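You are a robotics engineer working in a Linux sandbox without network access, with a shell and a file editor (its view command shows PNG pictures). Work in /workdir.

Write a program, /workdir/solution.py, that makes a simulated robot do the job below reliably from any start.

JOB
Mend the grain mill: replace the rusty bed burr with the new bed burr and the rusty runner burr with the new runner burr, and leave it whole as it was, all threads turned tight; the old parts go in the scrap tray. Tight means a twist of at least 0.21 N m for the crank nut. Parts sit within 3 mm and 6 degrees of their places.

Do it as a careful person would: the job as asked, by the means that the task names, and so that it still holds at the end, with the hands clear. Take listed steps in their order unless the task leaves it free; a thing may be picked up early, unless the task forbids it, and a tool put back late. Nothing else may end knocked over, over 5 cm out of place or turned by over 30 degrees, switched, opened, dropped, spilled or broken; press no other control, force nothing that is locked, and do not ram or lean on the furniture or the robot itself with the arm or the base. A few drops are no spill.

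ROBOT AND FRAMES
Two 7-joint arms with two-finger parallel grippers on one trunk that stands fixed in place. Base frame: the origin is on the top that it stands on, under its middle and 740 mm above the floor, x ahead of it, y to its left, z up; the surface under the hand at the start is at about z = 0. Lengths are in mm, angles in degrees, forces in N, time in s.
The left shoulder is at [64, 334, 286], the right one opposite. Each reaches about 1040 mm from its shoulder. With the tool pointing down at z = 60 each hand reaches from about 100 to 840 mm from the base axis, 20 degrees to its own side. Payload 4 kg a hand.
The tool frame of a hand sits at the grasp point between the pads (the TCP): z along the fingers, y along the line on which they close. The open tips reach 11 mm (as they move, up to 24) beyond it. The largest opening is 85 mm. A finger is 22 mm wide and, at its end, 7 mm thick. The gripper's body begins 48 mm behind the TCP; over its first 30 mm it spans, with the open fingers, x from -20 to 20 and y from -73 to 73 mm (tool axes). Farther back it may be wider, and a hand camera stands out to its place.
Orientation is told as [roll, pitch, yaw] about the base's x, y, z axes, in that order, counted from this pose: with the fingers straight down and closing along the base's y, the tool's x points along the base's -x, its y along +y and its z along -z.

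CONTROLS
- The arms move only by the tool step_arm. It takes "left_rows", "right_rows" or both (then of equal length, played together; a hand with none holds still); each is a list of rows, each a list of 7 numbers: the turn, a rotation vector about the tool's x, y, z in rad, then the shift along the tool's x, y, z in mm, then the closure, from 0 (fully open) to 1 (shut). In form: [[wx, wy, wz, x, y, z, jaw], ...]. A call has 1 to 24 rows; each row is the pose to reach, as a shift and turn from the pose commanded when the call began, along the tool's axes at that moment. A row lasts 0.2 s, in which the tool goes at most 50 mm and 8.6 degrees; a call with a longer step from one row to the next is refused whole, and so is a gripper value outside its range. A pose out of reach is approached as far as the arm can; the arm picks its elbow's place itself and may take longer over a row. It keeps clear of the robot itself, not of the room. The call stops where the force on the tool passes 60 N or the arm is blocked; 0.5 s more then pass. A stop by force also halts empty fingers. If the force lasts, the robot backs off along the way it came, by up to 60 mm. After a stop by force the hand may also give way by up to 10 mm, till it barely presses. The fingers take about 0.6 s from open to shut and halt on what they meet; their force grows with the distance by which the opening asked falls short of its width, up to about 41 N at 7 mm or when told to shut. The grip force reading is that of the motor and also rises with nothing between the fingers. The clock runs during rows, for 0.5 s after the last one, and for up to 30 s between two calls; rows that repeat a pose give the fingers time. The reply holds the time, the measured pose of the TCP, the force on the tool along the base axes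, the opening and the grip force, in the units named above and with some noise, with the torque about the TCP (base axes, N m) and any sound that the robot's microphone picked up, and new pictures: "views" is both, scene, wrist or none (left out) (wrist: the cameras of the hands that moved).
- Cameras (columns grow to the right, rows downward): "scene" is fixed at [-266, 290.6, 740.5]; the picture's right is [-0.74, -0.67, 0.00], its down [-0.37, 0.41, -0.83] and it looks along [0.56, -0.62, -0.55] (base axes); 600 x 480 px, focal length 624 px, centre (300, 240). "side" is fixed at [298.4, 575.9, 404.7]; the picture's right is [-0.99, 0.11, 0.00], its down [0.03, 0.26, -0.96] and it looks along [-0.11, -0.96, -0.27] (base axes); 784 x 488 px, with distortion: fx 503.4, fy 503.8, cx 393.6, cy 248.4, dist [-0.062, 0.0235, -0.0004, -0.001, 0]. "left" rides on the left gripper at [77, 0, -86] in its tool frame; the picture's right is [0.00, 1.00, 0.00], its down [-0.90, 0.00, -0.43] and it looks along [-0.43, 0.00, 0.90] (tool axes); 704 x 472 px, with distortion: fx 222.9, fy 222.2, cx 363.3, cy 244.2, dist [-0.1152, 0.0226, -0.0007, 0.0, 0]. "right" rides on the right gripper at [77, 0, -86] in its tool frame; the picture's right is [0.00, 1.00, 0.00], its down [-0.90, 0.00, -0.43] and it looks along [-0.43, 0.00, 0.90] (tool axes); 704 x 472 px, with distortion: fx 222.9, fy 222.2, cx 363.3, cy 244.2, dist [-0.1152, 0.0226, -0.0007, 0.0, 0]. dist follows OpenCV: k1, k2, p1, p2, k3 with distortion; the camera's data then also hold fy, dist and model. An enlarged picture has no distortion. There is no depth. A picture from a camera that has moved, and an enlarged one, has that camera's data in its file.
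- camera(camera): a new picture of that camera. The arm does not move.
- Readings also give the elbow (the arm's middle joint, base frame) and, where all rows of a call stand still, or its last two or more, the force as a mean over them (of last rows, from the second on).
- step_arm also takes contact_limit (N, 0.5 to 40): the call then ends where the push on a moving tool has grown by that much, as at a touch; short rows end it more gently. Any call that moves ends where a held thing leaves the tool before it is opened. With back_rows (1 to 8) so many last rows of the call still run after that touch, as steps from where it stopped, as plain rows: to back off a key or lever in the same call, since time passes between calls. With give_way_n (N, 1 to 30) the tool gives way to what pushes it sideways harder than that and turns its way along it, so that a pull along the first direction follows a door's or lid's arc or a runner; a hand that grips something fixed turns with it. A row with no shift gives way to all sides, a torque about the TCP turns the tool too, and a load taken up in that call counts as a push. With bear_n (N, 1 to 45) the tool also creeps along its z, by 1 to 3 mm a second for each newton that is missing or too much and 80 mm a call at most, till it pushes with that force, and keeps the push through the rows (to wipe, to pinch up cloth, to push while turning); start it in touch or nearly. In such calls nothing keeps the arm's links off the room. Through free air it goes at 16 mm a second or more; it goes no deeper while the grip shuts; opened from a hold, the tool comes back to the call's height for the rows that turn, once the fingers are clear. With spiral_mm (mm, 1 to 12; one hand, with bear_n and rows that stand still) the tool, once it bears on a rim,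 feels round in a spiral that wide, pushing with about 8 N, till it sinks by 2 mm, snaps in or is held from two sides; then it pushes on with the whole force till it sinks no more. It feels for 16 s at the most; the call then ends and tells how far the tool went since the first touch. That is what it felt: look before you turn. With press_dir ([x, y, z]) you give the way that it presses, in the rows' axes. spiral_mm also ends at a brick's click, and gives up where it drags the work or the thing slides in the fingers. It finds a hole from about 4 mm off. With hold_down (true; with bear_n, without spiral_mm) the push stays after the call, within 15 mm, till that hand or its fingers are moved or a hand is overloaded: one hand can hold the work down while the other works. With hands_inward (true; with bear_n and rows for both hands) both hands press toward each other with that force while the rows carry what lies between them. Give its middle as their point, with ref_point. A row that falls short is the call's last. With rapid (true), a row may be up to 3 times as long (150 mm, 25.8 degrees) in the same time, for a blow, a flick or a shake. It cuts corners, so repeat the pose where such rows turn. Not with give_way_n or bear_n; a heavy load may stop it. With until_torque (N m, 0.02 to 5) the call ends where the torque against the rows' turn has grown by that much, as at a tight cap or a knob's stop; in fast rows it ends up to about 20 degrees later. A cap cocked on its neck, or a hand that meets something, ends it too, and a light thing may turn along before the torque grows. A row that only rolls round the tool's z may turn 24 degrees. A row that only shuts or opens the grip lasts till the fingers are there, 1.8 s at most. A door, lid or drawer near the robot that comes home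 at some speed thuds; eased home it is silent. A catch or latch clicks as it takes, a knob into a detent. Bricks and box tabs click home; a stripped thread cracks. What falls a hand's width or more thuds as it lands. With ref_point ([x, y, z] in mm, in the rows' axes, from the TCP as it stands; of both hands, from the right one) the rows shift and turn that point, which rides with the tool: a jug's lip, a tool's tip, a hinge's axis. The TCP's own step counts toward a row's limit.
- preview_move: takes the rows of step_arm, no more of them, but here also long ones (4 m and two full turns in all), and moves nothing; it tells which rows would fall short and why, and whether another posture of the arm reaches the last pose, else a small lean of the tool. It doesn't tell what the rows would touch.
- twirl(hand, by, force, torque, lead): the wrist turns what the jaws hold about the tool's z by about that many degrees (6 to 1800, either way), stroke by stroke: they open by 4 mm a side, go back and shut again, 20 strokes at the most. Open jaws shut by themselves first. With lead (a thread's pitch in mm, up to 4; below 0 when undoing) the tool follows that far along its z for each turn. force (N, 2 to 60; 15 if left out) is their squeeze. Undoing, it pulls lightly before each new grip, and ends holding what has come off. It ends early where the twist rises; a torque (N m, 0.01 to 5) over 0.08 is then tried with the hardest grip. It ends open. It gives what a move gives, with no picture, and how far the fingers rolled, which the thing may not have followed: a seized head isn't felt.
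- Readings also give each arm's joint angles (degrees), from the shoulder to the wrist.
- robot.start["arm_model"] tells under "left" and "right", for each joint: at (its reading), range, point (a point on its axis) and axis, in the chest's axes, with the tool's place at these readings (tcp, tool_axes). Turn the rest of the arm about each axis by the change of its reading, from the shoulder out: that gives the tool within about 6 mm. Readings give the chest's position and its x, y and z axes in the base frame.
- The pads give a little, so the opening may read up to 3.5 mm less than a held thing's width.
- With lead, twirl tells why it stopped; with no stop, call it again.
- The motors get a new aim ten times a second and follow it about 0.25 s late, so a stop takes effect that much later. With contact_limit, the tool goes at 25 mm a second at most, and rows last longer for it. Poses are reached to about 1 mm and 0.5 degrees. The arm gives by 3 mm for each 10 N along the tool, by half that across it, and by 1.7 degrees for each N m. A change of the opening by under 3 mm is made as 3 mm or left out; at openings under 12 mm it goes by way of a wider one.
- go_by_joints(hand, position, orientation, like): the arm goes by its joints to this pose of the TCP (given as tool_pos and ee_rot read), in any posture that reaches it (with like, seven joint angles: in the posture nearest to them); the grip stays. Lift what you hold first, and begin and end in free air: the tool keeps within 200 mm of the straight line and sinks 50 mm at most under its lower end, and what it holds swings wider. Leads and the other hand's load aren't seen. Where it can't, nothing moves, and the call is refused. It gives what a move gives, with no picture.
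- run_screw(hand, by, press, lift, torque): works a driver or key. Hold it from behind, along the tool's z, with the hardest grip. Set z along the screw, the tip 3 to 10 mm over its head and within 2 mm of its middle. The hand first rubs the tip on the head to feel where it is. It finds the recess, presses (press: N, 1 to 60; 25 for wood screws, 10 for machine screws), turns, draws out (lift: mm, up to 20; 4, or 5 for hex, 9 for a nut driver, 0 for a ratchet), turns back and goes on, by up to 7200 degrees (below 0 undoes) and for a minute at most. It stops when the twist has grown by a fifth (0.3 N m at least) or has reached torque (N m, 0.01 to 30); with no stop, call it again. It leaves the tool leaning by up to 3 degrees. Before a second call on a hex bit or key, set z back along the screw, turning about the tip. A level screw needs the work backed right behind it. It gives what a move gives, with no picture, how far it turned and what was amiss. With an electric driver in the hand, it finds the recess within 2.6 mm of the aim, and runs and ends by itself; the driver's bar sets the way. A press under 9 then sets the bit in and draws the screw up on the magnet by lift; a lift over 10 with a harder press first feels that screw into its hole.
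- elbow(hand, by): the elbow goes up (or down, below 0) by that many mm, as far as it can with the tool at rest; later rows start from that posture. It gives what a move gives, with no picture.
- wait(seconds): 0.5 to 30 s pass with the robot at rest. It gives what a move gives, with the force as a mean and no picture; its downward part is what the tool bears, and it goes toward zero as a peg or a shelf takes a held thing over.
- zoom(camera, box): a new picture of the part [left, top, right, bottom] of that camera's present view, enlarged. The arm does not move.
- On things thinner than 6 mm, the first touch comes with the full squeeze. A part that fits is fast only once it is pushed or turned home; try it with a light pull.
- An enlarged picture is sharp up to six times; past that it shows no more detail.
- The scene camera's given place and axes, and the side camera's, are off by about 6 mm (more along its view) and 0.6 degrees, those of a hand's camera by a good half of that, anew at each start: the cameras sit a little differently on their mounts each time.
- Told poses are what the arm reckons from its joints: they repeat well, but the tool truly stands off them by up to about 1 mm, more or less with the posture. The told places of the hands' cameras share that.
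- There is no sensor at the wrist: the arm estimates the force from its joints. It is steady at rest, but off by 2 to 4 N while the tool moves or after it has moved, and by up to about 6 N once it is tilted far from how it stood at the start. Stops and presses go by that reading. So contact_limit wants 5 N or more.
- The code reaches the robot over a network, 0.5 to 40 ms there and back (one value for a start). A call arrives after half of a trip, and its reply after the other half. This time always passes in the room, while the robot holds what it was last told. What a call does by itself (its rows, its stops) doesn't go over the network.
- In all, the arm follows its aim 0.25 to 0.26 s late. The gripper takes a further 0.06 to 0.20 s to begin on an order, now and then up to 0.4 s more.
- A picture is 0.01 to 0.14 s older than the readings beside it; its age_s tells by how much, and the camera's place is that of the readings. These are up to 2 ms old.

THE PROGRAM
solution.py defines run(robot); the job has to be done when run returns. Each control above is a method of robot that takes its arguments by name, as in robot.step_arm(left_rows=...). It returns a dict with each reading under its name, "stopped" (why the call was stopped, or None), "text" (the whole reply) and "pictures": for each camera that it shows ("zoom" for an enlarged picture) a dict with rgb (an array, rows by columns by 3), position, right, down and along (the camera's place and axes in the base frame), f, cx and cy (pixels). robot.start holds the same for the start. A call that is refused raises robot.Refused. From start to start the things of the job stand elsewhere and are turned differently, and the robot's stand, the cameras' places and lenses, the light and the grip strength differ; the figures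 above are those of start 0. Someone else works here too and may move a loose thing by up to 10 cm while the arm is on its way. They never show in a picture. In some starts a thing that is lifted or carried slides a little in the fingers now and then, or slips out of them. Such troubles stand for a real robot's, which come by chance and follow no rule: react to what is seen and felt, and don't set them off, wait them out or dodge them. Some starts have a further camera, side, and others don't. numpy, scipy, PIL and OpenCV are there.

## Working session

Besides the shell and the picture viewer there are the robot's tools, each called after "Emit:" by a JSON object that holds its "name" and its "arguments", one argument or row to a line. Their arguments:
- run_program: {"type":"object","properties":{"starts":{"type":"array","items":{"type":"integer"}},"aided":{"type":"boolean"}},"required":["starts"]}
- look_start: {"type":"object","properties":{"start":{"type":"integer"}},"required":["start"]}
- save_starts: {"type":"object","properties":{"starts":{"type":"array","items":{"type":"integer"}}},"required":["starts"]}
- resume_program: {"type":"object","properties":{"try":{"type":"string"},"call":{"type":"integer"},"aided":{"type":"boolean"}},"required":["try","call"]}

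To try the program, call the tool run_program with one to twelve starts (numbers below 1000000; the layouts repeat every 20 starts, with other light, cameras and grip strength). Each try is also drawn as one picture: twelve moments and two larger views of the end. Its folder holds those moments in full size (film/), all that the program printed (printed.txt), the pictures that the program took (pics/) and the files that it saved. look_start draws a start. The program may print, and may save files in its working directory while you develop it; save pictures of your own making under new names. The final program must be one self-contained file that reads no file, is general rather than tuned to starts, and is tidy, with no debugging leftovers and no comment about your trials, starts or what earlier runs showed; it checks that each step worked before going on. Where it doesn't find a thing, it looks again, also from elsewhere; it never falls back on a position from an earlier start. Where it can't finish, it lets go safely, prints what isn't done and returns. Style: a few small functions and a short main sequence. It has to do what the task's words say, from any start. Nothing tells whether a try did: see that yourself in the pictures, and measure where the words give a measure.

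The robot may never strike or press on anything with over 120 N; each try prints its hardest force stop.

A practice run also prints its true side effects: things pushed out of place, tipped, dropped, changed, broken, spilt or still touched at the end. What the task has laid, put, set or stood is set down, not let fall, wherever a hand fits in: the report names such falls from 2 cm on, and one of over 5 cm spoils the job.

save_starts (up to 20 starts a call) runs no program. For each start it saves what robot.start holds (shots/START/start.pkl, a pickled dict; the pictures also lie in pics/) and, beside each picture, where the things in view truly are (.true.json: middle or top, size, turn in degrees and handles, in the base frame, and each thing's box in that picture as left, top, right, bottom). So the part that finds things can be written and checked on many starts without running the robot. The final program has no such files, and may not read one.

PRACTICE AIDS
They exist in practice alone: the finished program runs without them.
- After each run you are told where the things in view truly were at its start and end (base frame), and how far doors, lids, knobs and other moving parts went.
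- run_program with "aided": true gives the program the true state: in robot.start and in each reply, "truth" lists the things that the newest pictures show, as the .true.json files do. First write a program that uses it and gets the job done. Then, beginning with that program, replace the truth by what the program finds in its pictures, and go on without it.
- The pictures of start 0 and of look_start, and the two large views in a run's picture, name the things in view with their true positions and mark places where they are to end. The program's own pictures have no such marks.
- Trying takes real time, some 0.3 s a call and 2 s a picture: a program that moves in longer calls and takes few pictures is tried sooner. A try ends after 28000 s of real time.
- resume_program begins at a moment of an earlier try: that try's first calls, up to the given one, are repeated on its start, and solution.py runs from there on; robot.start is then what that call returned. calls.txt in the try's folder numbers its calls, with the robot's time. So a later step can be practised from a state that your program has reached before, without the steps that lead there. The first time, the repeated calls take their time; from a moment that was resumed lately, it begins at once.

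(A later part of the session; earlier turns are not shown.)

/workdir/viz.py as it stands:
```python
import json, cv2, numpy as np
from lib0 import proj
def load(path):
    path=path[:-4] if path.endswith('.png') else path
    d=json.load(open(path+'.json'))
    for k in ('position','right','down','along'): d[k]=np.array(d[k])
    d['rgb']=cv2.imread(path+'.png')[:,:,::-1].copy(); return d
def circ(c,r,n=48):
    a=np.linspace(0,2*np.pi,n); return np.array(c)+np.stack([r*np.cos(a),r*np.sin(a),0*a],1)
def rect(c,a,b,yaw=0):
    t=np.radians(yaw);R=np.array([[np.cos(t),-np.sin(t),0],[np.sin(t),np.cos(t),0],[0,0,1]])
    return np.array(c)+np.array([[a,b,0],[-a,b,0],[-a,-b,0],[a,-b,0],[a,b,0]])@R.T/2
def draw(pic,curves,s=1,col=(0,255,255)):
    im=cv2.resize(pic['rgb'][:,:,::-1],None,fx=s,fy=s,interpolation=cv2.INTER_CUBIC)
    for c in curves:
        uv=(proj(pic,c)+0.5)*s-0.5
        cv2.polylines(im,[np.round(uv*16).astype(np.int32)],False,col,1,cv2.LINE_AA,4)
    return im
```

```bash
cd /workdir; cat src/g_handle.py src/h_job.py; cat build.py
```

```text
# ---------------------------------------------------------------- finding and taking a part

def sight(arm, part, guess, span, turn=None):
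    """Fit a part's outline to a close picture: its score and pose."""
    view = arm.zoom(apply(guess, part.outline[:, :3]), span + 4)
    if view is None:
        return 0.0, guess
    score, found = fit(view, part.outline, guess, span, min(part.period / 2, 45) if turn is None else turn)
    LOG("sight", part.name, "%.2f" % score, P(found), TRUE(part))  # DEV
    OVER(view, part.outline, found, part.name + " %.2f" % score)  # DEV
    return score, found


def hover(bench, arm, where):
    """Hold the camera over a place."""
    ahead = bearing(where[:3, 3] - arm.shoulder)
    tools = np.array([tool_pose(where[:3, 3] * [1, 1, 0] - back * unit(ahead + turn) + z * UP, ahead + turn, tilt)
                      for z in (250, 320, 400) for back, tilt in ((40, 0), (120, 20), (-60, 0), (220, 35))
                      for turn in (0, -45, 45, -90, 90)])
    room = np.minimum(clearance(tools, hand_balls(85), bench.obstacles()), arm.reach(tools))
    travel(bench, arm, tools[np.minimum(room, 20).argmax()])


def search(bench, arm, part):
    """Look for a part where it was, then all over the table."""
    last = bench.mill if part.pose is None else part.pose
    for lookout in (None, last, *[arm.from_polar(arm.sign * a, r, z) for a, r, z in LOOKOUTS]):
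        if lookout is not None:
            hover(bench, arm, lookout)
        view, allowed = arm.look(), ~around(bench.mill, 70)
        for other in bench.parts:
            if other is not part and other.pose is not None:
                allowed &= ~around(other.pose, 20)
        for _ in range(2):
            score, guess = match([view], part.marks, range(0, 360, 10) if part is bench.crank else (0,), allowed)
            LOG("search", part.name, "%.2f" % score, P(guess))  # DEV
            if score < 0.5:
                break
            score, found = sight(arm, part, guess, 12)
            if score > GOOD_FIT:
                part.pose = found
                return
            allowed &= ~around(guess, 40)
    raise Failed(f"the {part.name} was not found")


GOOD_FIT = 0.3


def plan_grip(bench, arm, part, tilts, goals):
    """The best tool pose to take a part so that it can be left at one of the goals, and that goal."""
    headings = yaw_of(part.pose) + (np.arange(-10, 11, 10) if part is bench.crank else np.arange(0, 360, 10))
    tools = np.array([grip_pose(part, part.pose, heading, tilt) for tilt in tilts for heading in headings])
    taking = bench.comfort(arm, part, tools, part.pose)
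    tools, taking = tools[taking > 5], taking[taking > 5]
    if not len(tools):
        return None
    leaving = np.array([bench.comfort(arm, part, goal @ np.linalg.inv(part.pose) @ tools, goal) for goal in goals])
    scores = np.minimum(taking, leaving.max(0)) + 0.2 * (taking + leaving.max(0))
    for k in np.argsort(-scores)[:8]:
        goal = goals[leaving[:, k].argmax()]
        end = goal @ np.linalg.inv(part.pose) @ tools[k]
        high = [shifted(tool, 110 * UP) for tool in (tools[k], end)]
        LOG("plan", part.name, arm.side, "take %.1f leave %.1f" % (taking[k], leaving[:, k].max()), np.round(arm.polar(tools[k])), np.round(arm.polar(end)))  # DEV
        if leaving[:, k].max() > 5 and arm.can_follow(shifted(high[0], 60 * UP), tools[k], shifted(high[0], 60 * UP), high[1], end):
            return tools[k], goal
    return None


def close_on(arm, part, tool):
    """Come down round a part and grip it; tells whether it is held."""
    if not arm.move(tool, stride=5, contact_limit=8):
        arm.settle(tool)
        arm.grip(part.width - 10)
        if abs(arm.read("grip_width") - part.width + 1) < 3.5:
            arm.part, arm.hold = part, np.linalg.inv(arm.tool) @ part.pose
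            arm.hold[1, 3] = 0
            return True
        arm.grip(part.width + 16)
    arm.rise(part.height + 20)
    return False


def lift_clear(bench, arm):
    """Raise the held part off the spindle or the table."""
    where = arm.tool @ arm.hold
    if arm.rise(TIP_Z + 10 - where[2, 3] if bench.on_spindle(where) else 30):
        raise Failed(f"the {arm.part.name} is stuck")


def take(bench, arm, part, tilts, goals):
    """Pick a part up so that it can be left at one of goals(); gives that goal, or None if the arm cannot."""
    for _ in range(6):
        if part.pose is None:
            search(bench, arm, part)
        plan = plan_grip(bench, arm, part, tilts, goals())
        if plan is None:
            return None
        tool, seated = plan[0], bench.on_spindle(part.pose)
        arm.opening = part.width + 16
        travel(bench, arm, shifted(tool, (TIP_Z + 20 - part.pose[2, 3] - part.grip_z if seated else 80) * UP))
        score, found = sight(arm, part, part.pose, 3 if seated else 12, 8 if seated and part.period else None)
        if seated:
            found = pose(part.pose[:3, 3], yaw_of(found if part is bench.crank and score > GOOD_FIT else part.pose))
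        elif score < GOOD_FIT:
            search(bench, arm, part)
            continue
        tool, known, part.pose = grip_pose_like(part, tool, found), part.pose, found
        if gap(known, found) > 8 or abs(wrap(yaw_of(known) - yaw_of(found), part.period or 1)) > 8:
            continue
        arm.move(shifted(tool, (arm.tool[2, 3] - tool[2, 3]) * UP))
        if close_on(arm, part, tool):
            return plan[1]
    raise Failed(f"the {part.name} could not be gripped")


def grip_pose_like(part, tool, found):
    """The planned grip, moved along with the part to where it was seen."""
    turn = wrap(yaw_of(found) - yaw_of(part.pose)) if part.period == 360 else 0
    return pose(found[:3, 3], turn) @ pose(-part.pose[:3, 3]) @ tool


def let_go(arm, rise):
    part, arm.part = arm.part, None
    part.pose = arm.tool @ arm.hold
    arm.grip(part.width + 16)
    arm.rise(rise)


# ---------------------------------------------------------------- laying a part down

def free_places(bench, part, arms):
    """Poses for a part on a bare spot near the mill where these arms can well take it again."""
    room = (cv2.distanceTransform(bench.bare.astype(np.uint8), cv2.DIST_L2, 5) * CELL)[::12, ::12].ravel()
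    spots = np.dstack([GRID_X, GRID_Y, 0 * GRID_X])[::12, ::12].reshape(-1, 3)
    room = np.minimum(room, beside(spots, bench.obstacles(part)).min(1))
    middle, size = (41, 56) if part is bench.crank else (0, part.radius)
    worth = np.minimum(room - size, 45) / 2 - np.linalg.norm(spots - bench.mill[:3, 3], axis=1) / 20
    near = [k for k in np.argsort(-worth) if room[k] > size + 10][:60]
    if not near:
        raise Failed(f"there is no room for the {part.name}")

    def ease(arm, where):
        tools = np.array([grip_pose(part, where, heading, min(part.tilts) if arm is bench.left else 0) for heading in range(0, 360, 20)])
        return np.sort(bench.comfort(arm, part, tools, where))[-6:].mean()
    spot = spots[max(near, key=lambda k: worth[k] + min(ease(arm, pose(spots[k])) for arm in arms))]
    return [pose(spot - middle * unit(yaw), yaw) for yaw in range(0, 360, 20)]


def tray_places(bench, part):
    if bench.tray is None:
        raise Failed("the scrap tray was not found")
    away = np.sign((bench.tray[:3, 3] - bench.left.shoulder) @ bench.tray[:3, 0])
    spot = apply(bench.tray, np.array([away * (26 if part is bench.old_runner else -48), 0, 4]))
    return [pose(spot, yaw) for yaw in range(0, 360, 15)]


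def best_goal(bench, arm, goals):
    scores = [bench.comfort(arm, arm.part, (goal @ np.linalg.inv(arm.hold))[None], goal)[0] for goal in goals]
    return goals[int(np.argmax(scores))]


def stand_off(bench, arm, goal, z):
    """Hold the part at a height, just short of its goal, so that the camera sees both."""
    tool = shifted(goal, (z - goal[2, 3]) * UP) @ np.linalg.inv(arm.hold)
    travel(bench, arm, shifted(tool, -(arm.part.radius + 14) * unit(tool_angles(tool)[0])))


def lower(bench, arm, goal):
    """Set the held part down on what is under it."""
    tool = goal @ np.linalg.inv(arm.hold)
    travel(bench, arm, shifted(tool, 30 * UP))
    arm.move(shifted(tool, -6 * UP), stride=5, contact_limit=6)
    LOG("set down at", P(arm.tool @ arm.hold))  # DEV
    part = arm.part
    let_go(arm, 70)
    part.pose = pose([*part.pose[:2, 3], goal[2, 3]], yaw_of(part.pose))
    score, found = sight(arm, part, part.pose, 8, 10 if part.period else 0)
    part.pose = found if score > GOOD_FIT else part.pose


def lay_aside(bench, arm, arms):
    """Stand the held part on a free place of the table."""
    for _ in range(4):
        goal = best_goal(bench, arm, free_places(bench, arm.part, arms))
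        stand_off(bench, arm, goal, 130)
        spot = apply(goal, circle(arm.part.radius * 0.7, 0)[None, :, :3])
        wood = arm.look().shows("wood", spot).mean()
        LOG("spot wood %.2f" % wood)  # DEV
        if wood > 0.4:
            return lower(bench, arm, goal)
        bench.bare &= ~around(goal, 40)
    raise Failed(f"there is no room for the {arm.part.name}")


def lay_in_tray(bench, arm):
    stand_off(bench, arm, best_goal(bench, arm, tray_places(bench, arm.part)), 130)
    yaws = yaw_of(bench.tray) + np.arange(-30, 31, 5)
    score, tray = match([arm.look()], TRAY_MARKS, yaws, around(bench.tray, 140))
    LOG("tray again %.2f" % score, P(tray))  # DEV
    if score > 0.5 and gap(tray, bench.tray) > 15:
        bench.tray = tray
    lower(bench, arm, best_goal(bench, arm, tray_places(bench, arm.part)))


# ---------------------------------------------------------------- putting a part on the spindle

def seats(bench, part):
    yaws = {0: range(0, 360, 10), 90: range(0, 360, 90), 360: (0,)}[part.period]
    return [bench.seat(part) @ pose([0, 0, 0], yaw) for yaw in yaws]


def aim(bench, arm, goal):
    """Measure the held part against the spindle's tip: the tool pose that puts it at its goal."""
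    part = arm.part
    stand_off(bench, arm, goal, TIP_Z + 10)
    score, found = sight(arm, part, arm.tool @ arm.hold, 6, 6 if part.period else 0)
    if score > GOOD_FIT:
        arm.hold = np.linalg.inv(arm.tool) @ found
    tip = pose(bench.mill[:3, 3] + TIP_Z * UP)
    view = arm.zoom(tip[None, :3, 3], 14)
    score, tip = fit(view, TIP, tip, 2.5)
    LOG("tip %.2f" % score, np.round(tip[:2, 3] - bench.mill[:2, 3], 2))  # DEV
    OVER(view, TIP, tip, "tip %.2f" % score)  # DEV
    if score > 0.4:
        goal = shifted(goal, (tip[:3, 3] - goal[:3, 3]) * [1, 1, 0])
    return goal @ np.linalg.inv(arm.hold)


def press_down(arm, force, rows=None, **options):
    down = (-UP @ arm.tool[:3, :3]).tolist()
    arm.step(rows or arm.rows([arm.tool] * 5), bear_n=force, press_dir=down, **options)


def slide_on(bench, arm, tool):
    """Lower the held part along the spindle to this tool pose; tells whether it got there."""
    def short():
        return arm.tool[2, 3] - tool[2, 3]
    above = shifted(tool, (arm.tool[2, 3] - tool[2, 3]) * UP)
    arm.move(above, stride=20)
    arm.settle(above, 0.3)
    sight(arm, arm.part, arm.tool @ arm.hold, 3, 3 if arm.part.period else 0)  # DEV
    for _ in range(4):
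        arm.move(shifted(arm.tool, -(short() + 4) * UP), stride=5, contact_limit=8)
        LOG("short %.1f" % short())  # DEV
        sight(arm, arm.part, arm.tool @ arm.hold, 3, 3 if arm.part.period else 0)  # DEV
        if short() < 1.5:
            return True
        before = short()
        press_down(arm, 10, spiral_mm=2.5)
        LOG("after spiral short %.1f" % short())  # DEV
        if short() > before - 2 and arm.part.period:
            middle = (arm.tool @ arm.hold)[:3, 3]
            press_down(arm, 8, arm.rows([pose(middle, yaw) @ pose(-middle) @ arm.tool for yaw in (1.5, 3, 4.5, 3, 0, -1.5, -3, -4.5, -3, 0)]))
            LOG("after wiggle short %.1f" % short())  # DEV
        if short() < 1.5:
            return True
        if short() > before - 2:
            return False
    return False


def put_on(bench, arm, goal, rest=0.0):
    """Put the held part on the spindle, down to rest above its seat."""
    for _ in range(3):
        if slide_on(bench, arm, shifted(aim(bench, arm, goal), rest * UP)):
            return
        lift_clear(bench, arm)
    raise Failed(f"the {arm.part.name} does not go on")

# ---------------------------------------------------------------- the crank nut

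PITCH = 1.25
THREAD = 7.5        # how far the nut rises till it is off
STROKE = 200.0


def nut_grip(bench, turn, rise):
    """The tool pose on the nut, with the hand turned from straight ahead."""
    bench.nut.pose = shifted(bench.seat(bench.nut), rise * UP)
    return grip_pose(bench.nut, bench.nut.pose, bearing(bench.mill[:3, 3] - bench.left.shoulder) + turn, 0)


def roll(arm, angle, rise, step=24.0, **options):
    """Roll the hand clockwise about its own axis."""
    count = int(abs(angle) / step) + 1
    jaw = 1 - arm.opening / 85
    return arm.step([[0, 0, np.radians(angle) * k / count, 0, 0, -rise * k / count, jaw] for k in range(1, count + 1)], **options)


def regrip(bench, arm, turn, rise):
    """Open, turn back and take the nut anew."""
    arm.part = None
    arm.grip(bench.nut.width + 10)
    tool = nut_grip(bench, turn, rise)
    roll(arm, arm.polar(arm.tool)[3] - turn, tool[2, 3] - arm.tool[2, 3])
    arm.settle(tool, 0.7)
    arm.grip(bench.nut.width - 10)
    if abs(arm.read("grip_width") - bench.nut.width + 1) > 3.5:
        raise Lost("the crank nut is not on the spindle")
    arm.part, arm.hold = bench.nut, np.linalg.inv(tool) @ bench.nut.pose


def comes_free(arm):
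    """Try the held nut with a light pull."""
    tool, before = arm.tool, arm.read("contact_force")[2]
    arm.move(shifted(tool, 4 * UP), shifted(tool, 4 * UP))
    LOG("pull %.1f" % (arm.read("contact_force")[2] - before))  # DEV
    if arm.read("contact_force")[2] - before > -5:
        return True
    arm.move(tool)
    return False


def unscrew(bench):
    arm, rise, lead = bench.left, 0.0, PITCH * STROKE / 360
    tool = nut_grip(bench, -STROKE / 2, 0)
    arm.opening = bench.nut.width + 16
    travel(bench, arm, shifted(tool, 35 * UP))
    if not close_on(arm, bench.nut, tool):
        raise Failed("the crank nut could not be gripped")
    for _ in range(24):
        roll(arm, -STROKE, lead)
        rise = min(rise + lead, THREAD)
        if rise >= THREAD and comes_free(arm):
            return lift_clear(bench, arm)
        regrip(bench, arm, -STROKE / 2, rise)
    raise Failed("the crank nut does not come off")


def twist(arm):
    """Turn the held nut on in small steps: the greatest twist that it bears."""
    torques = []
    for _ in range(8):
        roll(arm, 4, 0)
        torques.append(arm.read("wrist_torque")[2])
    arm.part = None
    arm.grip(45)
    LOG("torques", torques, arm.read("wrist_torque")[2])  # DEV
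    return max(torques) - arm.read("wrist_torque")[2]


def screw_on(bench):
    arm, rise = bench.left, THREAD
    for _ in range(24):
        turn = arm.polar(arm.tool)[3]
        angle = turn + STROKE / 2 - 35
        stopped = angle > 10 and roll(arm, angle, -min(PITCH * angle / 360, rise), **({"until_torque": 0.35} if rise < 2 else {}))
        rise = max(rise - PITCH * (turn - arm.polar(arm.tool)[3]) / 360, 0)
        LOG("rise %.2f" % rise)  # DEV
        sight(arm, bench.nut, bench.seat(bench.nut), 6)  # DEV
        if (stopped or rise == 0) and twist(arm) > 0.33:
            bench.nut.pose = bench.seat(bench.nut)
            arm.rise(60)
            return
        regrip(bench, arm, STROKE / 2, rise)
    raise Failed("the crank nut does not get tight")


# ---------------------------------------------------------------- the steps of the job

def recover(bench, arm, part):
    """After a slip, find out where the part has come to rest."""
    arm.grip(part.width + 16)
    EXTRA(arm)  # DEV
    hover(bench, arm, bench.mill)
    EXTRA(arm)  # DEV
    if sight(arm, part, bench.seat(part), 3)[0] > 0.25:
        part.pose = bench.seat(part)
    else:
        search(bench, arm, part)


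def fetch(bench, part):
    """Bring a part, with either hand and any grip, to where the left hand can take it as it must."""
    for arm, other in ((bench.left, bench.right), (bench.right, bench.left)):
        park(bench, other)
        if take(bench, arm, part, (0, 14, 27), lambda: free_places(bench, part, {arm, bench.left})) is not None:
            lift_clear(bench, arm)
            return lay_aside(bench, arm, {arm, bench.left})
    raise Failed(f"the {part.name} is out of reach")


def carry(bench, part, goals, finish):
    """Take a part with the left hand and finish(goal) with it, starting anew when it slips."""
    for _ in range(5):
        try:
            park(bench, bench.right)
            goal = bench.left.part is part or take(bench, bench.left, part, part.tilts, goals)
            if goal is None:
                fetch(bench, part)
                continue
            lift_clear(bench, bench.left)
            return finish(best_goal(bench, bench.left, goals()))
        except Lost as slip:
            print(slip)
            LOG("LOST", slip)  # DEV
            recover(bench, bench.left if bench.right.parked else bench.right, part)
    raise Failed(f"the {part.name} could not be carried")


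def take_off(bench, part):
    if part is bench.nut:
        unscrew(bench)
    carry(bench, part, lambda: free_places(bench, part, [bench.left]), lambda _: lay_aside(bench, bench.left, [bench.left]))


def scrap(bench, part):
    carry(bench, part, lambda: tray_places(bench, part), lambda _: lay_in_tray(bench, bench.left))


def mount(bench, part):
    arm = bench.left

    def finish(goal):
        put_on(bench, arm, goal, THREAD if part is bench.nut else 0)
        if part is bench.nut:
            return screw_on(bench)
        let_go(arm, TIP_Z + 20 - part.seat_z - part.grip_z)
        part.pose = bench.seat(part)
        score, found = sight(arm, part, part.pose, 3, 8 if part.period else 0)
        if part is bench.new_runner and score > GOOD_FIT:
            bench.crank.yaw = yaw_of(found)
    carry(bench, part, lambda: seats(bench, part), finish)


def give_up(bench):
    """Put down whatever is held and draw the hands back."""
    for arm in (bench.left, bench.right):
        try:
            if arm.part and bench.on_spindle(arm.tool @ arm.hold) and (arm.tool @ arm.hold)[2, 3] < TIP_Z:
                let_go(arm, 100)
            elif arm.part:
                lay_aside(bench, arm, [arm])
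        except (Failed, arm.robot.Refused) as trouble:
            print(trouble)


def run(robot):
    bench = Bench(Arm(robot, "left"), Arm(robot, "right"))
    steps = [(take_off, bench.nut), (take_off, bench.crank), (take_off, bench.hopper),
             (scrap, bench.old_runner), (scrap, bench.old_bed),
             (mount, bench.new_bed), (mount, bench.new_runner),
             (mount, bench.hopper), (mount, bench.crank), (mount, bench.nut)]
    try:
        survey(bench)
        while steps:
            action, part = steps[0]
            STAGE(bench, action, part)  # DEV
            action(bench, part)
            steps.pop(0)
        hover(bench, bench.left, bench.mill)
        EXTRA(bench.left)  # DEV
        print("the mill is mended")
    except (Failed, TimeoutError, robot.Refused) as trouble:
        print(f"{trouble}; not done:", ", ".join(f"{action.__name__} {part.name}" for action, part in steps))
        EXTRA(bench.left)  # DEV
        give_up(bench)
    print("t", bench.left.reading["t"])  # DEV
import sys,glob,re
dev=len(sys.argv)>1
out=''
for f in sorted(glob.glob('src/[a-y]_*.py')):
    if f.endswith('_dev.py') and not dev: continue
    out+=open(f).read().rstrip('\n')+'\n\n\n'
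if not dev: out=''.join(l for l in out.splitlines(True) if not l.rstrip().endswith('# DEV'))
out=out.rstrip('\n')+'\n'
if len(sys.argv)>2: out+='\n'+open(sys.argv[2]).read()
open('solution.py','w').write(out)
compile(out,'solution.py','exec'); print(len(out.splitlines()),'lines')
```

```bash
cd /workdir; ls runs; ls runs/008_start10 | head -80; ls shots/0; cat lg.py; cat t_mock.py; nproc; free -g
```

```text
002_start0
003_start0
004_start0
005_start0
006_start0
006_start11
006_start13
006_start7
007_start0
007_start1
007_start14
007_start16
007_start19
007_start2
007_start3
007_start4
007_start5
007_start6
007_start8
007_start9
008_start10
008_start12
008_start15
008_start7
bare.png
calls.txt
film.png
log.txt
o021.jpg
o022.jpg
o084.jpg
o088.jpg
o099.jpg
o102.jpg
o113.jpg
o116.jpg
o127.jpg
o130.jpg
o142.jpg
o145.jpg
o153.jpg
o154.jpg
o158.jpg
o161.jpg
o164.jpg
o167.jpg
o170.jpg
o178.jpg
o179.jpg
o183.jpg
o185.jpg
o189.jpg
o192.jpg
o198.jpg
o199.jpg
o203.jpg
o206.jpg
o209.jpg
o212.jpg
o218.jpg
o219.jpg
o223.jpg
o225.jpg
o228.jpg
o231.jpg
o239.jpg
o240.jpg
o244.jpg
o246.jpg
o248.jpg
o255.jpg
o261.jpg
o268.jpg
o274.jpg
o280.jpg
o285.jpg
o292.jpg
o299.jpg
o306.jpg
o313.jpg
o319.jpg
o326.jpg
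o331.jpg
printed.txt
solution.py
state_mount_crank.pkl
state_mount_crank_nut.pkl
state_mount_hopper.pkl
state_mount_new_bed_burr.pkl
state_mount_new_runner_burr.pkl
state_scrap_rusty_bed_burr.pkl
state_scrap_rusty_runner_burr.pkl
state_take_off_crank.pkl
state_take_off_crank_nut.pkl
state_take_off_hopper.pkl
pics
start.pkl
import sys,re
# lg.py run from_call to_call [all]
run=sys.argv[1]; a=int(sys.argv[2]); b=int(sys.argv[3]); full=len(sys.argv)>4; n=0
for l in open(f'runs/{run}/log.txt'):
    m=re.match(r'\s*(?:pic )?#(\d+)',l)
    if m: n=int(m.group(1))
    if not a<=n<=b or 'pic #' in l or l.startswith('preview') and 'every row is in' in l: continue
    if l.startswith('  #') and not full and not re.search('contact_limit|bear_n|until|stopped|elbow|sound|heard',l): continue
    l=re.sub(r'\[\d+\] ','',l.rstrip(),count=1).replace(', ',',').replace('stopped in row','STOP').replace('contact_limit','cl').replace('(left hand): the force on the tool changed by as much as was asked','').replace('; the commanded pose is now the measured one','').replace('np.float64','').replace(' step_ ',' ')
    print(l[:260])
import sys,os,pickle,glob,time
sys.path.insert(0,'/workdir')
from stats import truth
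from viz import load
TR={s:truth(s) for s in range(20)}; ST={s:pickle.load(open(f'shots/{s}/start.pkl','rb')) for s in range(20)}
src=open('solution.py').read(); os.makedirs('tmp/mock',exist_ok=True); os.chdir('tmp/mock')
exec(src)
LOGCALL=lambda *a:None; OVER=lambda *a:None; EXTRA=lambda *a:None; SAVE=lambda *a:None; STAGE=lambda b,a,p:LOG('=====',a.__name__,p.name)
class Mock:
    class Refused(Exception): pass
    def __init__(s,k):
        s.start=dict(ST[k]); s.state={x:tool_pose(s.start[x+'_tool_pos'],180) for x in('left','right')}; s.t=0; s.w={'left':85,'right':85}; s.bench=None; s.calls=0; s.minroom=99; s.maxz=0
    def reply(s,stopped=None):
        r=dict(t=s.t,stopped=stopped,text='')
        for x,T in s.state.items():
            h,t,ro=tool_angles(T); r.update({x+'_tool_pos':T[:3,3].copy(),x+'_ee_rot':[ro,t,h-180],x+'_grip_width':s.w[x],x+'_joint angles':[0]*7,x+'_contact_force':[0,0,0],x+'_wrist_torque':[0,0,.5 if s.w[x]<30 else 0]})
        return r
    def go_by_joints(s,hand,position,orientation,like): s.state[hand]=tool_pose(position,orientation[2]+180); s.t+=4; return s.reply()
    def preview_move(s,**k):
        rows=np.array(list(k.values())[0]); R=Rotation.from_rotvec(np.vstack([[0,0,0],rows[:,:3]]))
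        if np.degrees((R[:-1].inv()*R[1:]).magnitude()).sum()>720 or np.linalg.norm(np.diff(np.vstack([[0,0,0],rows[:,3:6]]),axis=0),axis=1).sum()>4000: print('preview too long')
        return dict(text='every row is in reach')
    def step_arm(s,**k):
        x='left' if 'left_rows' in k else 'right'; rows=k[x+'_rows']; assert 1<=len(rows)<=24; B=s.state[x]; prev=B; s.calls+=1; arm=getattr(s.bench,x)
        for r in rows:
            D=np.eye(4); D[:3,:3]=Rotation.from_rotvec(r[:3]).as_matrix(); D[:3,3]=r[3:6]; T=B@D; d=np.linalg.inv(prev)@T
            rv=np.degrees(Rotation.from_matrix(d[:3,:3]).as_rotvec()); L=np.linalg.norm(d[:3,3])
            assert L<=50 and (np.linalg.norm(rv)<=8.6 or (np.hypot(*rv[:2])<.1 and abs(rv[2])<=24.001)),(rv,L)
            s.t+=max(.2,L/25 if 'contact_limit' in k else 0,abs(rv[2])/70); prev=T; w=85*(1-r[6])
            if w<s.w[x]-1 or w>s.w[x]: 
                s.w[x]=w
                for p in s.bench.parts:
                    if abs(p.width-10-w)<.1: s.w[x]=p.width-1
            if arm.part and 'contact_limit' in k:
                W=T@arm.hold; floor=arm.part.seat_z+(7.5 if arm.part is s.bench.nut else 0) if s.bench.on_spindle(W) else 0
                if W[2,3]<floor: s.state[x]=shifted(T,(floor-W[2,3])*UP); s.t+=.5; return s.reply('force')
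            if arm.reach(T[None])[0]<-2 and s.t>10: LOG('REACH',arm.reach(T[None]),np.round(arm.polar(T))); s.minroom=min(s.minroom,arm.reach(T[None])[0])
        s.state[x]=prev; s.t+=.5; return s.reply()
class V:
    def shows(s,*a): return np.ones(3)
Arm.look=lambda s:V(); Arm.zoom=lambda *a:None
sight=lambda arm,part,guess,span,turn=None:(1,guess)
fit=lambda v,o,g,*a:(1,g)
match=lambda *a,**k:(0,np.eye(4))
def survey(b):
    r=b.left.robot; r.bench=b; T=TR[K]; M=np.array(T['mill hopper']['centre'])*[1,1,0]
    b.right.unfold(*PARKING['right']); b.right.parked=True; b.left.unfold(*LOOKOUTS[0])
    b.mill=pose(M); b.tray=pose(M+[40,-290,0],90); L=T.get('mill leaflet',dict(centre=[500,-100,0],yaw=-90))
    b.others=placed(pose(np.array(L['centre'])*[1,1,0],L['yaw']+90)@pose([-97,0,0]),LEAFLET_SOLIDS)+[(*(M[:2]+[130,280]),0,0,25,60,0),(*(M[:2]+[130,460]),0,0,60,110,0)]
    for p in b.parts:
        p.yaw=-90; p.pose=b.seat(p)
        if p.name in T and 'new' in p.name: p.pose=pose(np.array(T[p.name]['centre'])*[1,1,0],T[p.name]['yaw'])
    b.bare=(GRID_X<650)&(GRID_X>-60)&(abs(GRID_Y)<600)
for K in [int(a) for a in sys.argv[1:]] or range(20):
    _LOG=open(f'log{K}.txt','w'); t=time.time(); r=Mock(K); print(K,end=' '); run(r); _LOG.close()
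    pl=[l.split() for l in open(f'log{K}.txt') if l.startswith('plan')]
    print('    calls',r.calls,'reach',round(r.minroom),'%.0fs'%(time.time()-t),' '.join('%s%s:%d/%d'%(w[1][0]+w[2][0],'R' if 'right' in w else '',float(w[w.index('take')+1]),float(w[w.index('leave')+1])) for w in pl), 'travel',min(float(l.split()[2]) for l in open(f'log{K}.txt') if l.startswith('travel')))
2
               total        used        free      shared  buff/cache   available
Mem:               3           0           3           0           0           3
Swap:              0           0           0
```

View /workdir/start0/pics/000_scene.png

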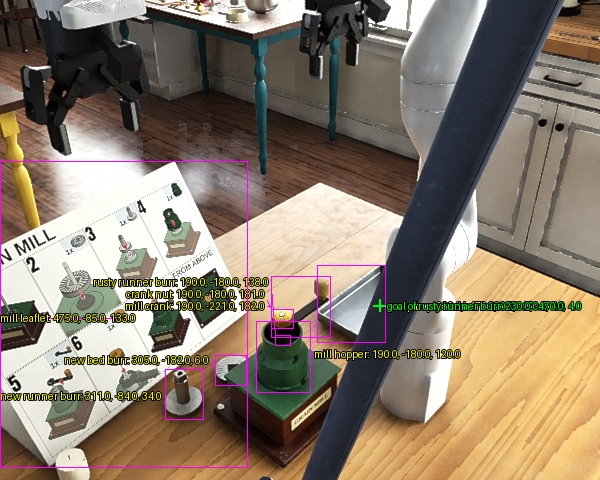

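```bash
cd /workdir; python3 lg.py 008_start15 0 400 | cut -c1-220 | head -170
```

```text
mill 0.81 (240.0 -135.0 0.0 y0.0 l0.0)
travel room 20 via []
cal 0.58 (240.7 -130.8 189.0 y0.0 l0.0)
travel room 20 via []
cal 0.55 (237.4 -127.6 189.0 y0.0 l0.0)
travel room 20 via []
cal 0.55 (238.5 -126.9 189.0 y0.0 l0.0)
travel room 20 via []
cal 0.59 (241.3 -131.2 189.0 y0.0 l0.0)
travel room 20 via []
cal 0.57 (240.9 -131.4 189.0 y0.0 l0.0)
calib [ 2.5500e+00 -4.9000e-01  5.8300e+00 -7.0000e-02 -9.0000e-02 -4.6000e-01
  2.3864e+02 -1.3021e+02  1.8951e+02] [-0.11  0.    0.   -0.1   0.1   0.08  0.03  0.05 -0.02 -0.04]
crank yaw -89.5 plate 0.2 [0.57,0.34]
tray 1.00 (275.0 -420.0 0.0 y90.0 l0.0)
leaflet 0.88 (380.0 -225.0 0.0 y3.0 l0.0)
discs 0.97 0.88 (237.5 115.0 0.0 y0.0 l0.0) (157.5 25.0 0.0 y0.0 l0.0)
travel room 20 via []
sight new bed burr 0.72 (237.0 115.5 0.0 y-36.4 l0.0) TRUE (238.0 116.0 0.0 y53 l0)
sight new runner burr 0.24 (240.6 109.5 0.0 y-36.9 l0.0) TRUE (157.0 26.0 0.0 y-99 l0)
other [396. 338.   0.   0.  49. 110.   0.]
===== take_off crank nut after call 22 t 40.9
travel room 20 via []
  #24 t49.7 l 7 cl=8 p [239.7,-130.1,201.8] r [-0.3,0.1,11.3] F [1.1,-1.1,-1.1] Tz 0.32 w 45.2 gf 0.1 q [46,35,-36,85,21,66,82]
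pull -1.6
travel room 20 via [276]
spot wood 1.00
travel room 20 via []
  #90 t171.5 l 8 cl=6 p [80.4,-139.1,28.1] r [0.0,0.0,40.9] F [-1.9,0.8,1.2] Tz 0.15 w 28.7 gf 36.5 q [104,44,25,102,-29,39,77] STOP 8 ; the c
set down at (80.4 -139.1 0.6 y-59.8 l0.0)
sight crank nut 0.49 (79.8 -139.0 0.0 y-59.8 l0.0) TRUE (81.0 -138.0 0.5 y139 l0)
===== take_off crank after call 93 t 173.9
plan crank left take 29.7 leave 29.5 [-69. 494. 188. -11.   0.   0.] [-25. 416.  26.  -5.   0.   0.]
travel room 19 via [148,283]
  #96 t178.8 l elbow 0  p [238.7,-130.3,233.2] r [0.1,-0.2,100.5] F [-1.7,0.3,0.7] Tz 0.14 w 44.9 gf 0.2 q [88,30,32,83,-16,71,25]  left hand out of reach,approached as far as the arm can: row 1
sight crank 0.49 (238.6 -130.7 162.0 y-89.6 l0.0) TRUE (239.3 -130.0 162.0 y-89 l0)
  #99 t183.1 l 10 cl=8 p [238.6,-129.9,187.5] r [0.0,-0.2,100.2] F [-2.4,-0.9,0.7] Tz 0.42 w 44.9 gf 0.0 q [87,32,30,88,-17,64,26]
travel room 20 via [275]
spot wood 0.57
travel room 20 via []
  #106 t193.1 l 8 cl=6 p [438.4,156.3,25.7] r [-0.2,-0.1,150.1] F [-0.3,-0.4,-0.6] Tz 0.24 w 29.7 gf 39.8 q [46,42,32,113,-38,35,41] STOP 8 ; the c
set down at (438.7 156.2 -0.7 y-39.8 l0.1)
sight crank 0.59 (437.6 155.6 0.0 y-38.6 l0.0) TRUE (438.1 155.8 0.0 y-39 l0)
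===== take_off hopper after call 109 t 195.7
plan hopper left take 29.7 leave 29.3 [-69. 494. 159.   9.   0.   0.] [-48. 389.  78. -22.   0.   0.]
travel room 19 via [146,249]
sight hopper 0.52 (238.8 -130.6 81.0 y-89.5 l0.0) TRUE (240.0 -130.0 81.5 y-90 l0)
  #114 t204.8 l 15 cl=8 p [239.6,-129.8,158.1] r [0.1,-0.1,120.8] F [-0.8,0.6,-0.3] Tz 0.21 w 72.9 gf 0.1 q [88,35,32,90,-21,60,8]
travel room 20 via [327]
spot wood 1.00
travel room 20 via []
  #122 t215.7 l 8 cl=6 p [320.0,39.6,78.5] r [0.1,-0.1,109.8] F [-2.8,0.5,-0.8] Tz 0.29 w 56.8 gf 40.2 q [68,32,29,116,-25,37,47] STOP 8 ; the c
set down at (319.9 39.4 0.0 y-100.0 l0.1)
sight hopper 0.53 (318.8 38.5 0.0 y-100.0 l0.0) TRUE (320.0 39.0 0.5 y-101 l0)
===== scrap rusty runner burr after call 125 t 218.3
plan rusty runner burr left take 28.7 leave 28.1 [-69. 482. 157.  20.  38.   0.] [-74. 793.  57.  -6.  38.   0.]
travel room 20 via [255]
  #128 t224.1 l elbow 0  p [230.8,-120.9,233.9] r [-0.2,38.0,130.2] F [0.4,-0.8,-0.2] Tz 0.15 w 36.0 gf 0.1 q [93,11,14,123,53,19,-77]  left hand out of reach,approached as far as the arm can: row 1
sight rusty runner burr 0.62 (238.5 -130.1 104.0 y-88.8 l0.0) TRUE (239.0 -130.0 104.0 y-89 l0)
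  #131 t229.7 l 16 cl=8 p [231.0,-121.5,157.1] r [-0.3,38.0,130.2] F [-1.6,0.2,0.0] Tz 0.31 w 36.0 gf 0.1 q [98,22,22,129,111,10,-139]
travel room 20 via [272,203]
tray again 0.45 (207.5 -297.5 0.0 y95.0 l0.0)
travel room 20 via []
  #137 t239.8 l 7 cl=6 p [273.3,-435.0,60.8] r [0.3,38.5,100.4] F [-1.3,-0.2,-1.9] Tz 0.35 w 20.5 gf 43.1 q [64,60,-16,70,29,13,-14] STOP 7 ; the c
set down at (275.2 -446.5 8.1 y-120.2 l0.5)
sight rusty runner burr 0.61 (273.8 -446.8 4.0 y-124.2 l0.0) TRUE (275.0 -447.0 4.0 y-124 l0)
===== scrap rusty bed burr after call 140 t 242.6
plan rusty bed burr left take 20.1 leave 14.2 [-69. 487. 116.   9.  27.   0.] [-73. 728.  28. -17.  27.   0.]
travel room 20 via []
sight rusty bed burr 0.69 (238.8 -130.3 92.0 y0.4 l0.0) TRUE (240.0 -130.0 92.0 y-90 l0)
  #145 t252.5 l 22 cl=8 p [234.8,-124.9,124.6] r [0.2,27.2,120.2] F [-0.5,-1.0,0.1] Tz 0.27 w 73.9 gf 0.0 q [75,25,4,122,31,6,-43]
  #146 t253.4 l 2 cl=8 p [235.9,-124.7,116.6] r [0.2,27.2,120.2] F [-1.3,-1.5,1.3] Tz 0.41 w 73.9 gf 0.1 q [77,26,6,123,32,4,-43]
travel room 20 via [273]
tray again 0.69 (280.0 -445.0 0.0 y90.0 l0.0)
travel room 19 via [149]
  #154 t265.4 l 8 cl=6 p [280.6,-390.7,35.4] r [0.1,27.4,90.2] F [-1.7,0.9,2.3] Tz 0.29 w 58.1 gf 39.6 q [58,63,-24,65,21,29,8] STOP 8 ; the c
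set down at (280.6 -396.9 10.6 y-30.0 l0.1)
sight rusty bed burr 0.43 (279.5 -397.2 4.0 y-30.1 l0.0) TRUE (281.0 -398.0 11.0 y-121 l14)
===== mount new bed burr after call 157 t 268.0
plan new bed burr left take 10.9 leave 19.6 [-52. 276.  24.  75.  27.   0.] [-69. 489. 116.  39.  27.   0.]
travel room 18 via [156,244]
sight new bed burr 0.71 (237.1 115.7 0.0 y-37.5 l0.0) TRUE (238.0 116.0 0.0 y53 l0)
  #163 t280.0 l 17 cl=8 p [230.9,113.0,23.2] r [0.0,27.1,-156.6] F [-1.3,-2.0,1.6] Tz 0.29 w 73.9 gf 0.1 q [103,42,30,139,37,10,-138]
travel room 19 via [143,243]
sight new bed burr 0.45 (199.9 -111.1 198.8 y-89.7 l0.1) TRUE (201.0 -110.0 199.0 y1 l0)
tip 0.55 [ 0.12 -0.24]
sight new bed burr 0.52 (237.8 -129.5 199.0 y-88.9 l0.2) TRUE (239.0 -129.0 199.0 y1 l0)
  #175 t295.7 l 22 cl=8 p [233.0,-125.6,116.5] r [0.2,27.1,151.7] F [1.8,-0.7,-0.4] Tz 0.22 w 58.1 gf 39.4 q [94,30,16,115,36,22,-85]
  #176 t296.7 l 1 cl=8 p [232.8,-125.5,115.3] r [0.3,27.3,151.7] F [1.4,-1.9,-1.6] Tz 0.26 w 58.1 gf 39.6 q [95,30,17,115,36,21,-85] STOP 1 ; the c
short -0.3
sight new bed burr 0.62 (238.8 -130.4 91.7 y-90.2 l0.4) TRUE (240.0 -130.0 92.0 y1 l0)
sight new bed burr 0.76 (238.8 -130.0 92.0 y0.5 l0.0) TRUE (240.0 -130.0 92.0 y1 l0)
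===== mount new runner burr after call 180 t 299.8
plan new runner burr left take 28.1 leave 29.0 [-72. 320.  52.  32.   0.   0.] [-69. 494. 156.  29.   0.   0.]
travel room 20 via [252,152]
sight new runner burr 0.58 (156.3 25.2 0.0 y-9.5 l0.0) TRUE (157.0 26.0 0.0 y-99 l0)
plan new runner burr left take 28.1 leave 28.8 [-72. 319.  52.  33.   0.   0.] [-69. 494. 156.  39.   0.   0.]
travel room 20 via []
sight new runner burr 0.58 (156.0 25.4 0.0 y-9.9 l0.0) TRUE (157.0 26.0 0.0 y-99 l0)
  #188 t310.6 l 17 cl=8 p [156.0,26.7,50.9] r [0.2,0.1,140.7] F [-1.2,-0.7,0.2] Tz 0.33 w 36.0 gf 0.1 q [70,29,-1,129,2,21,-34]
travel room 19 via [172,271]
sight new runner burr 0.49 (200.7 -111.4 198.8 y0.5 l0.0) TRUE (201.0 -110.0 199.0 y-89 l0)
tip 0.59 [-0.11 -0.24]
sight new runner burr 0.47 (238.4 -130.1 199.5 y-0.0 l0.0) TRUE (239.0 -129.0 200.0 y-89 l0)
  #200 t326.0 l 20 cl=8 p [238.9,-128.9,155.3] r [0.1,-0.4,151.1] F [0.9,-1.2,-0.9] Tz 0.32 w 20.8 gf 43.8 q [68,33,0,90,0,56,-39] STOP 20 ; the
short -0.3
sight new runner burr 0.42 (238.9 -130.3 103.7 y-1.8 l0.0) TRUE (240.0 -130.0 104.0 y-90 l0)
sight new runner burr 0.54 (238.7 -130.0 104.0 y-90.7 l0.0) TRUE (240.0 -130.0 104.0 y-90 l0)
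===== mount hopper after call 204 t 329.0
plan hopper left take 29.3 leave 29.9 [-48. 390.  78. -12.   0.   0.] [-69. 494. 159.  -1.   0.   0.]
travel room 20 via [253,178]
sight hopper 0.56 (318.9 38.5 0.0 y-100.0 l0.0) TRUE (320.0 39.0 0.5 y-101 l0)
  #209 t337.5 l 17 cl=8 p [318.4,38.7,77.3] r [0.1,0.0,120.1] F [-1.7,-0.3,-0.8] Tz 0.35 w 73.6 gf 0.0 q [44,30,-4,115,3,34,8]
travel room 19 via [198,297]
sight hopper 0.57 (218.4 -81.5 198.6 y-109.9 l0.3) TRUE (219.0 -81.0 198.5 y-111 l0)
tip 0.61 [0.08 0.03]
sight hopper 0.51 (238.4 -130.9 198.8 y-109.4 l0.4) TRUE (240.0 -130.0 198.5 y-111 l0)
  #221 t352.0 l 22 cl=8 p [239.2,-128.4,168.8] r [0.1,0.3,110.8] F [-1.6,-0.1,-1.5] Tz 0.2 w 57.1 gf 40.1 q [62,32,-9,89,5,58,-3]
  #222 t353.4 l 3 cl=8 p [240.2,-129.6,158.8] r [0.1,0.4,110.8] F [-2.1,-0.5,-0.8] Tz 0.34 w 57.1 gf 39.6 q [62,33,-8,89,5,56,-4] STOP 3 ; the c
short 0.1
sight hopper 0.50 (239.7 -131.4 81.1 y-109.3 l0.4) TRUE (240.0 -130.0 81.5 y-111 l0)
sight hopper 0.50 (239.3 -130.7 81.0 y-89.5 l0.0) TRUE (240.0 -130.0 81.5 y-111 l0)
===== mount crank after call 226 t 356.2
plan crank left take 29.5 leave 29.7 [-25. 416.  26.  -4.   0.   0.] [-69. 494. 188. -12.   0.   0.]
travel room 19 via [249,156]
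sight crank 0.58 (437.6 155.8 0.0 y-38.6 l0.0) TRUE (438.1 155.8 0.0 y-39 l0)
  #231 t365.5 l 17 cl=8 p [437.2,155.5,25.5] r [0.1,0.1,151.5] F [-0.8,0.6,0.4] Tz 0.26 w 46.5 gf 0.0 q [26,39,3,112,-4,28,8]
travel room 18 via [196,276]
sight crank 0.59 (232.1 -102.0 198.6 y-89.9 l0.1) TRUE (233.7 -101.0 199.0 y-91 l0)
tip 0.27 [-0.14  0.13]
sight crank 0.57 (239.0 -129.7 198.3 y-91.7 l0.0) TRUE (240.4 -128.0 198.0 y-92 l0)
  #243 t379.9 l 9 cl=8 p [239.9,-129.0,188.3] r [-0.5,-0.3,98.3] F [0.1,1.5,0.6] Tz 0.29 w 29.7 gf 40.3 q [60,31,-12,86,8,62,6] STOP 9 ; the c
short -0.3
sight crank 0.49 (238.9 -129.9 161.7 y-90.8 l0.3) TRUE (240.4 -129.0 162.0 y-92 l0)
sight crank 0.48 (237.8 -130.4 162.0 y-89.3 l0.0) TRUE (239.7 -130.0 160.0 y-91 l4)
===== mount crank nut after call 247 t 382.7
plan crank nut left take 28.2 leave 29.9 [-88. 469.  28. -62.   0.   0.] [-69. 494. 202.  -1.   0.   0.]
travel room 19 via [284,158]
sight crank nut 0.47 (80.0 -138.6 0.0 y-59.8 l0.0) TRUE (81.0 -138.0 0.5 y139 l0)
  #252 t391.9 l 16 cl=8 p [80.0,-138.6,27.6] r [0.3,0.2,30.3] F [-2.0,-2.0,-0.8] Tz 0.27 w 45.9 gf 0.0 q [71,46,-24,100,27,39,38]
travel room 19 via [147,277]
sight crank nut 0.46 (226.7 -103.9 199.3 y20.1 l0.5) TRUE (228.0 -103.0 199.5 y-142 l0)
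tip 0.63 [0.04 0.07]
sight crank nut 0.46 (238.7 -130.1 199.5 y20.6 l0.2) TRUE (240.0 -130.0 199.5 y-141 l0)
  #261 t402.1 l 5 cl=8 p [240.6,-131.1,209.0] r [0.5,0.2,110.7] F [0.6,-0.6,1.4] Tz 0.12 w 28.4 gf 37.2 q [61,30,-11,84,5,65,-4] STOP 5 ; the c
short -0.1
sight crank nut 0.50 (238.8 -130.9 181.4 y20.6 l0.2) TRUE (240.0 -130.0 181.5 y-142 l0)
rise 7.28
sight crank nut 0.45 (242.5 -126.5 174.0 y-89.5 l0.0) TRUE (240.0 -130.0 181.5 y153 l0)
rise 6.70
sight crank nut 0.47 (242.0 -126.6 174.0 y-89.5 l0.0) TRUE (240.0 -130.0 180.5 y-12 l0)
rise 6.12
sight crank nut 0.49 (242.2 -127.1 174.0 y-89.5 l0.0) TRUE (240.0 -130.0 180.5 y-178 l0)
rise 5.55
sight crank nut 0.53 (241.4 -127.5 174.0 y-89.5 l0.0) TRUE (240.0 -130.0 179.5 y16 l0)
rise 4.98
sight crank nut 0.54 (241.2 -127.7 174.0 y-89.5 l0.0) TRUE (240.0 -130.0 178.5 y-149 l0)
rise 4.40
sight crank nut 0.51 (240.8 -128.0 174.0 y-89.5 l0.0) TRUE (240.0 -130.0 178.5 y44 l0)
rise 3.82
sight crank nut 0.51 (240.6 -128.5 174.0 y-89.5 l0.0) TRUE (240.0 -130.0 177.5 y-121 l0)
rise 3.24
sight crank nut 0.50 (240.3 -128.7 174.0 y-89.5 l0.0) TRUE (240.0 -130.0 177.5 y74 l0)
rise 2.67
sight crank nut 0.51 (239.9 -129.2 174.0 y-89.5 l0.0) TRUE (240.0 -130.0 176.5 y-90 l0)
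rise 2.09
sight crank nut 0.55 (239.8 -129.4 174.0 y-89.5 l0.0) TRUE (240.0 -130.0 176.5 y104 l0)
rise 1.52
sight crank nut 0.54 (239.3 -129.7 174.0 y-89.5 l0.0) TRUE (240.0 -130.0 175.5 y-60 l0)
  #325 t498.0 l 7 until_torque=0.35 p [240.7,-129.0,202.1] r [-0.4,-0.4,45.8] F [0.4,2.8,-0.4] Tz 0.26 w 28.7 gf 37.5 q [35,44,-63,84,41,75,32]
```

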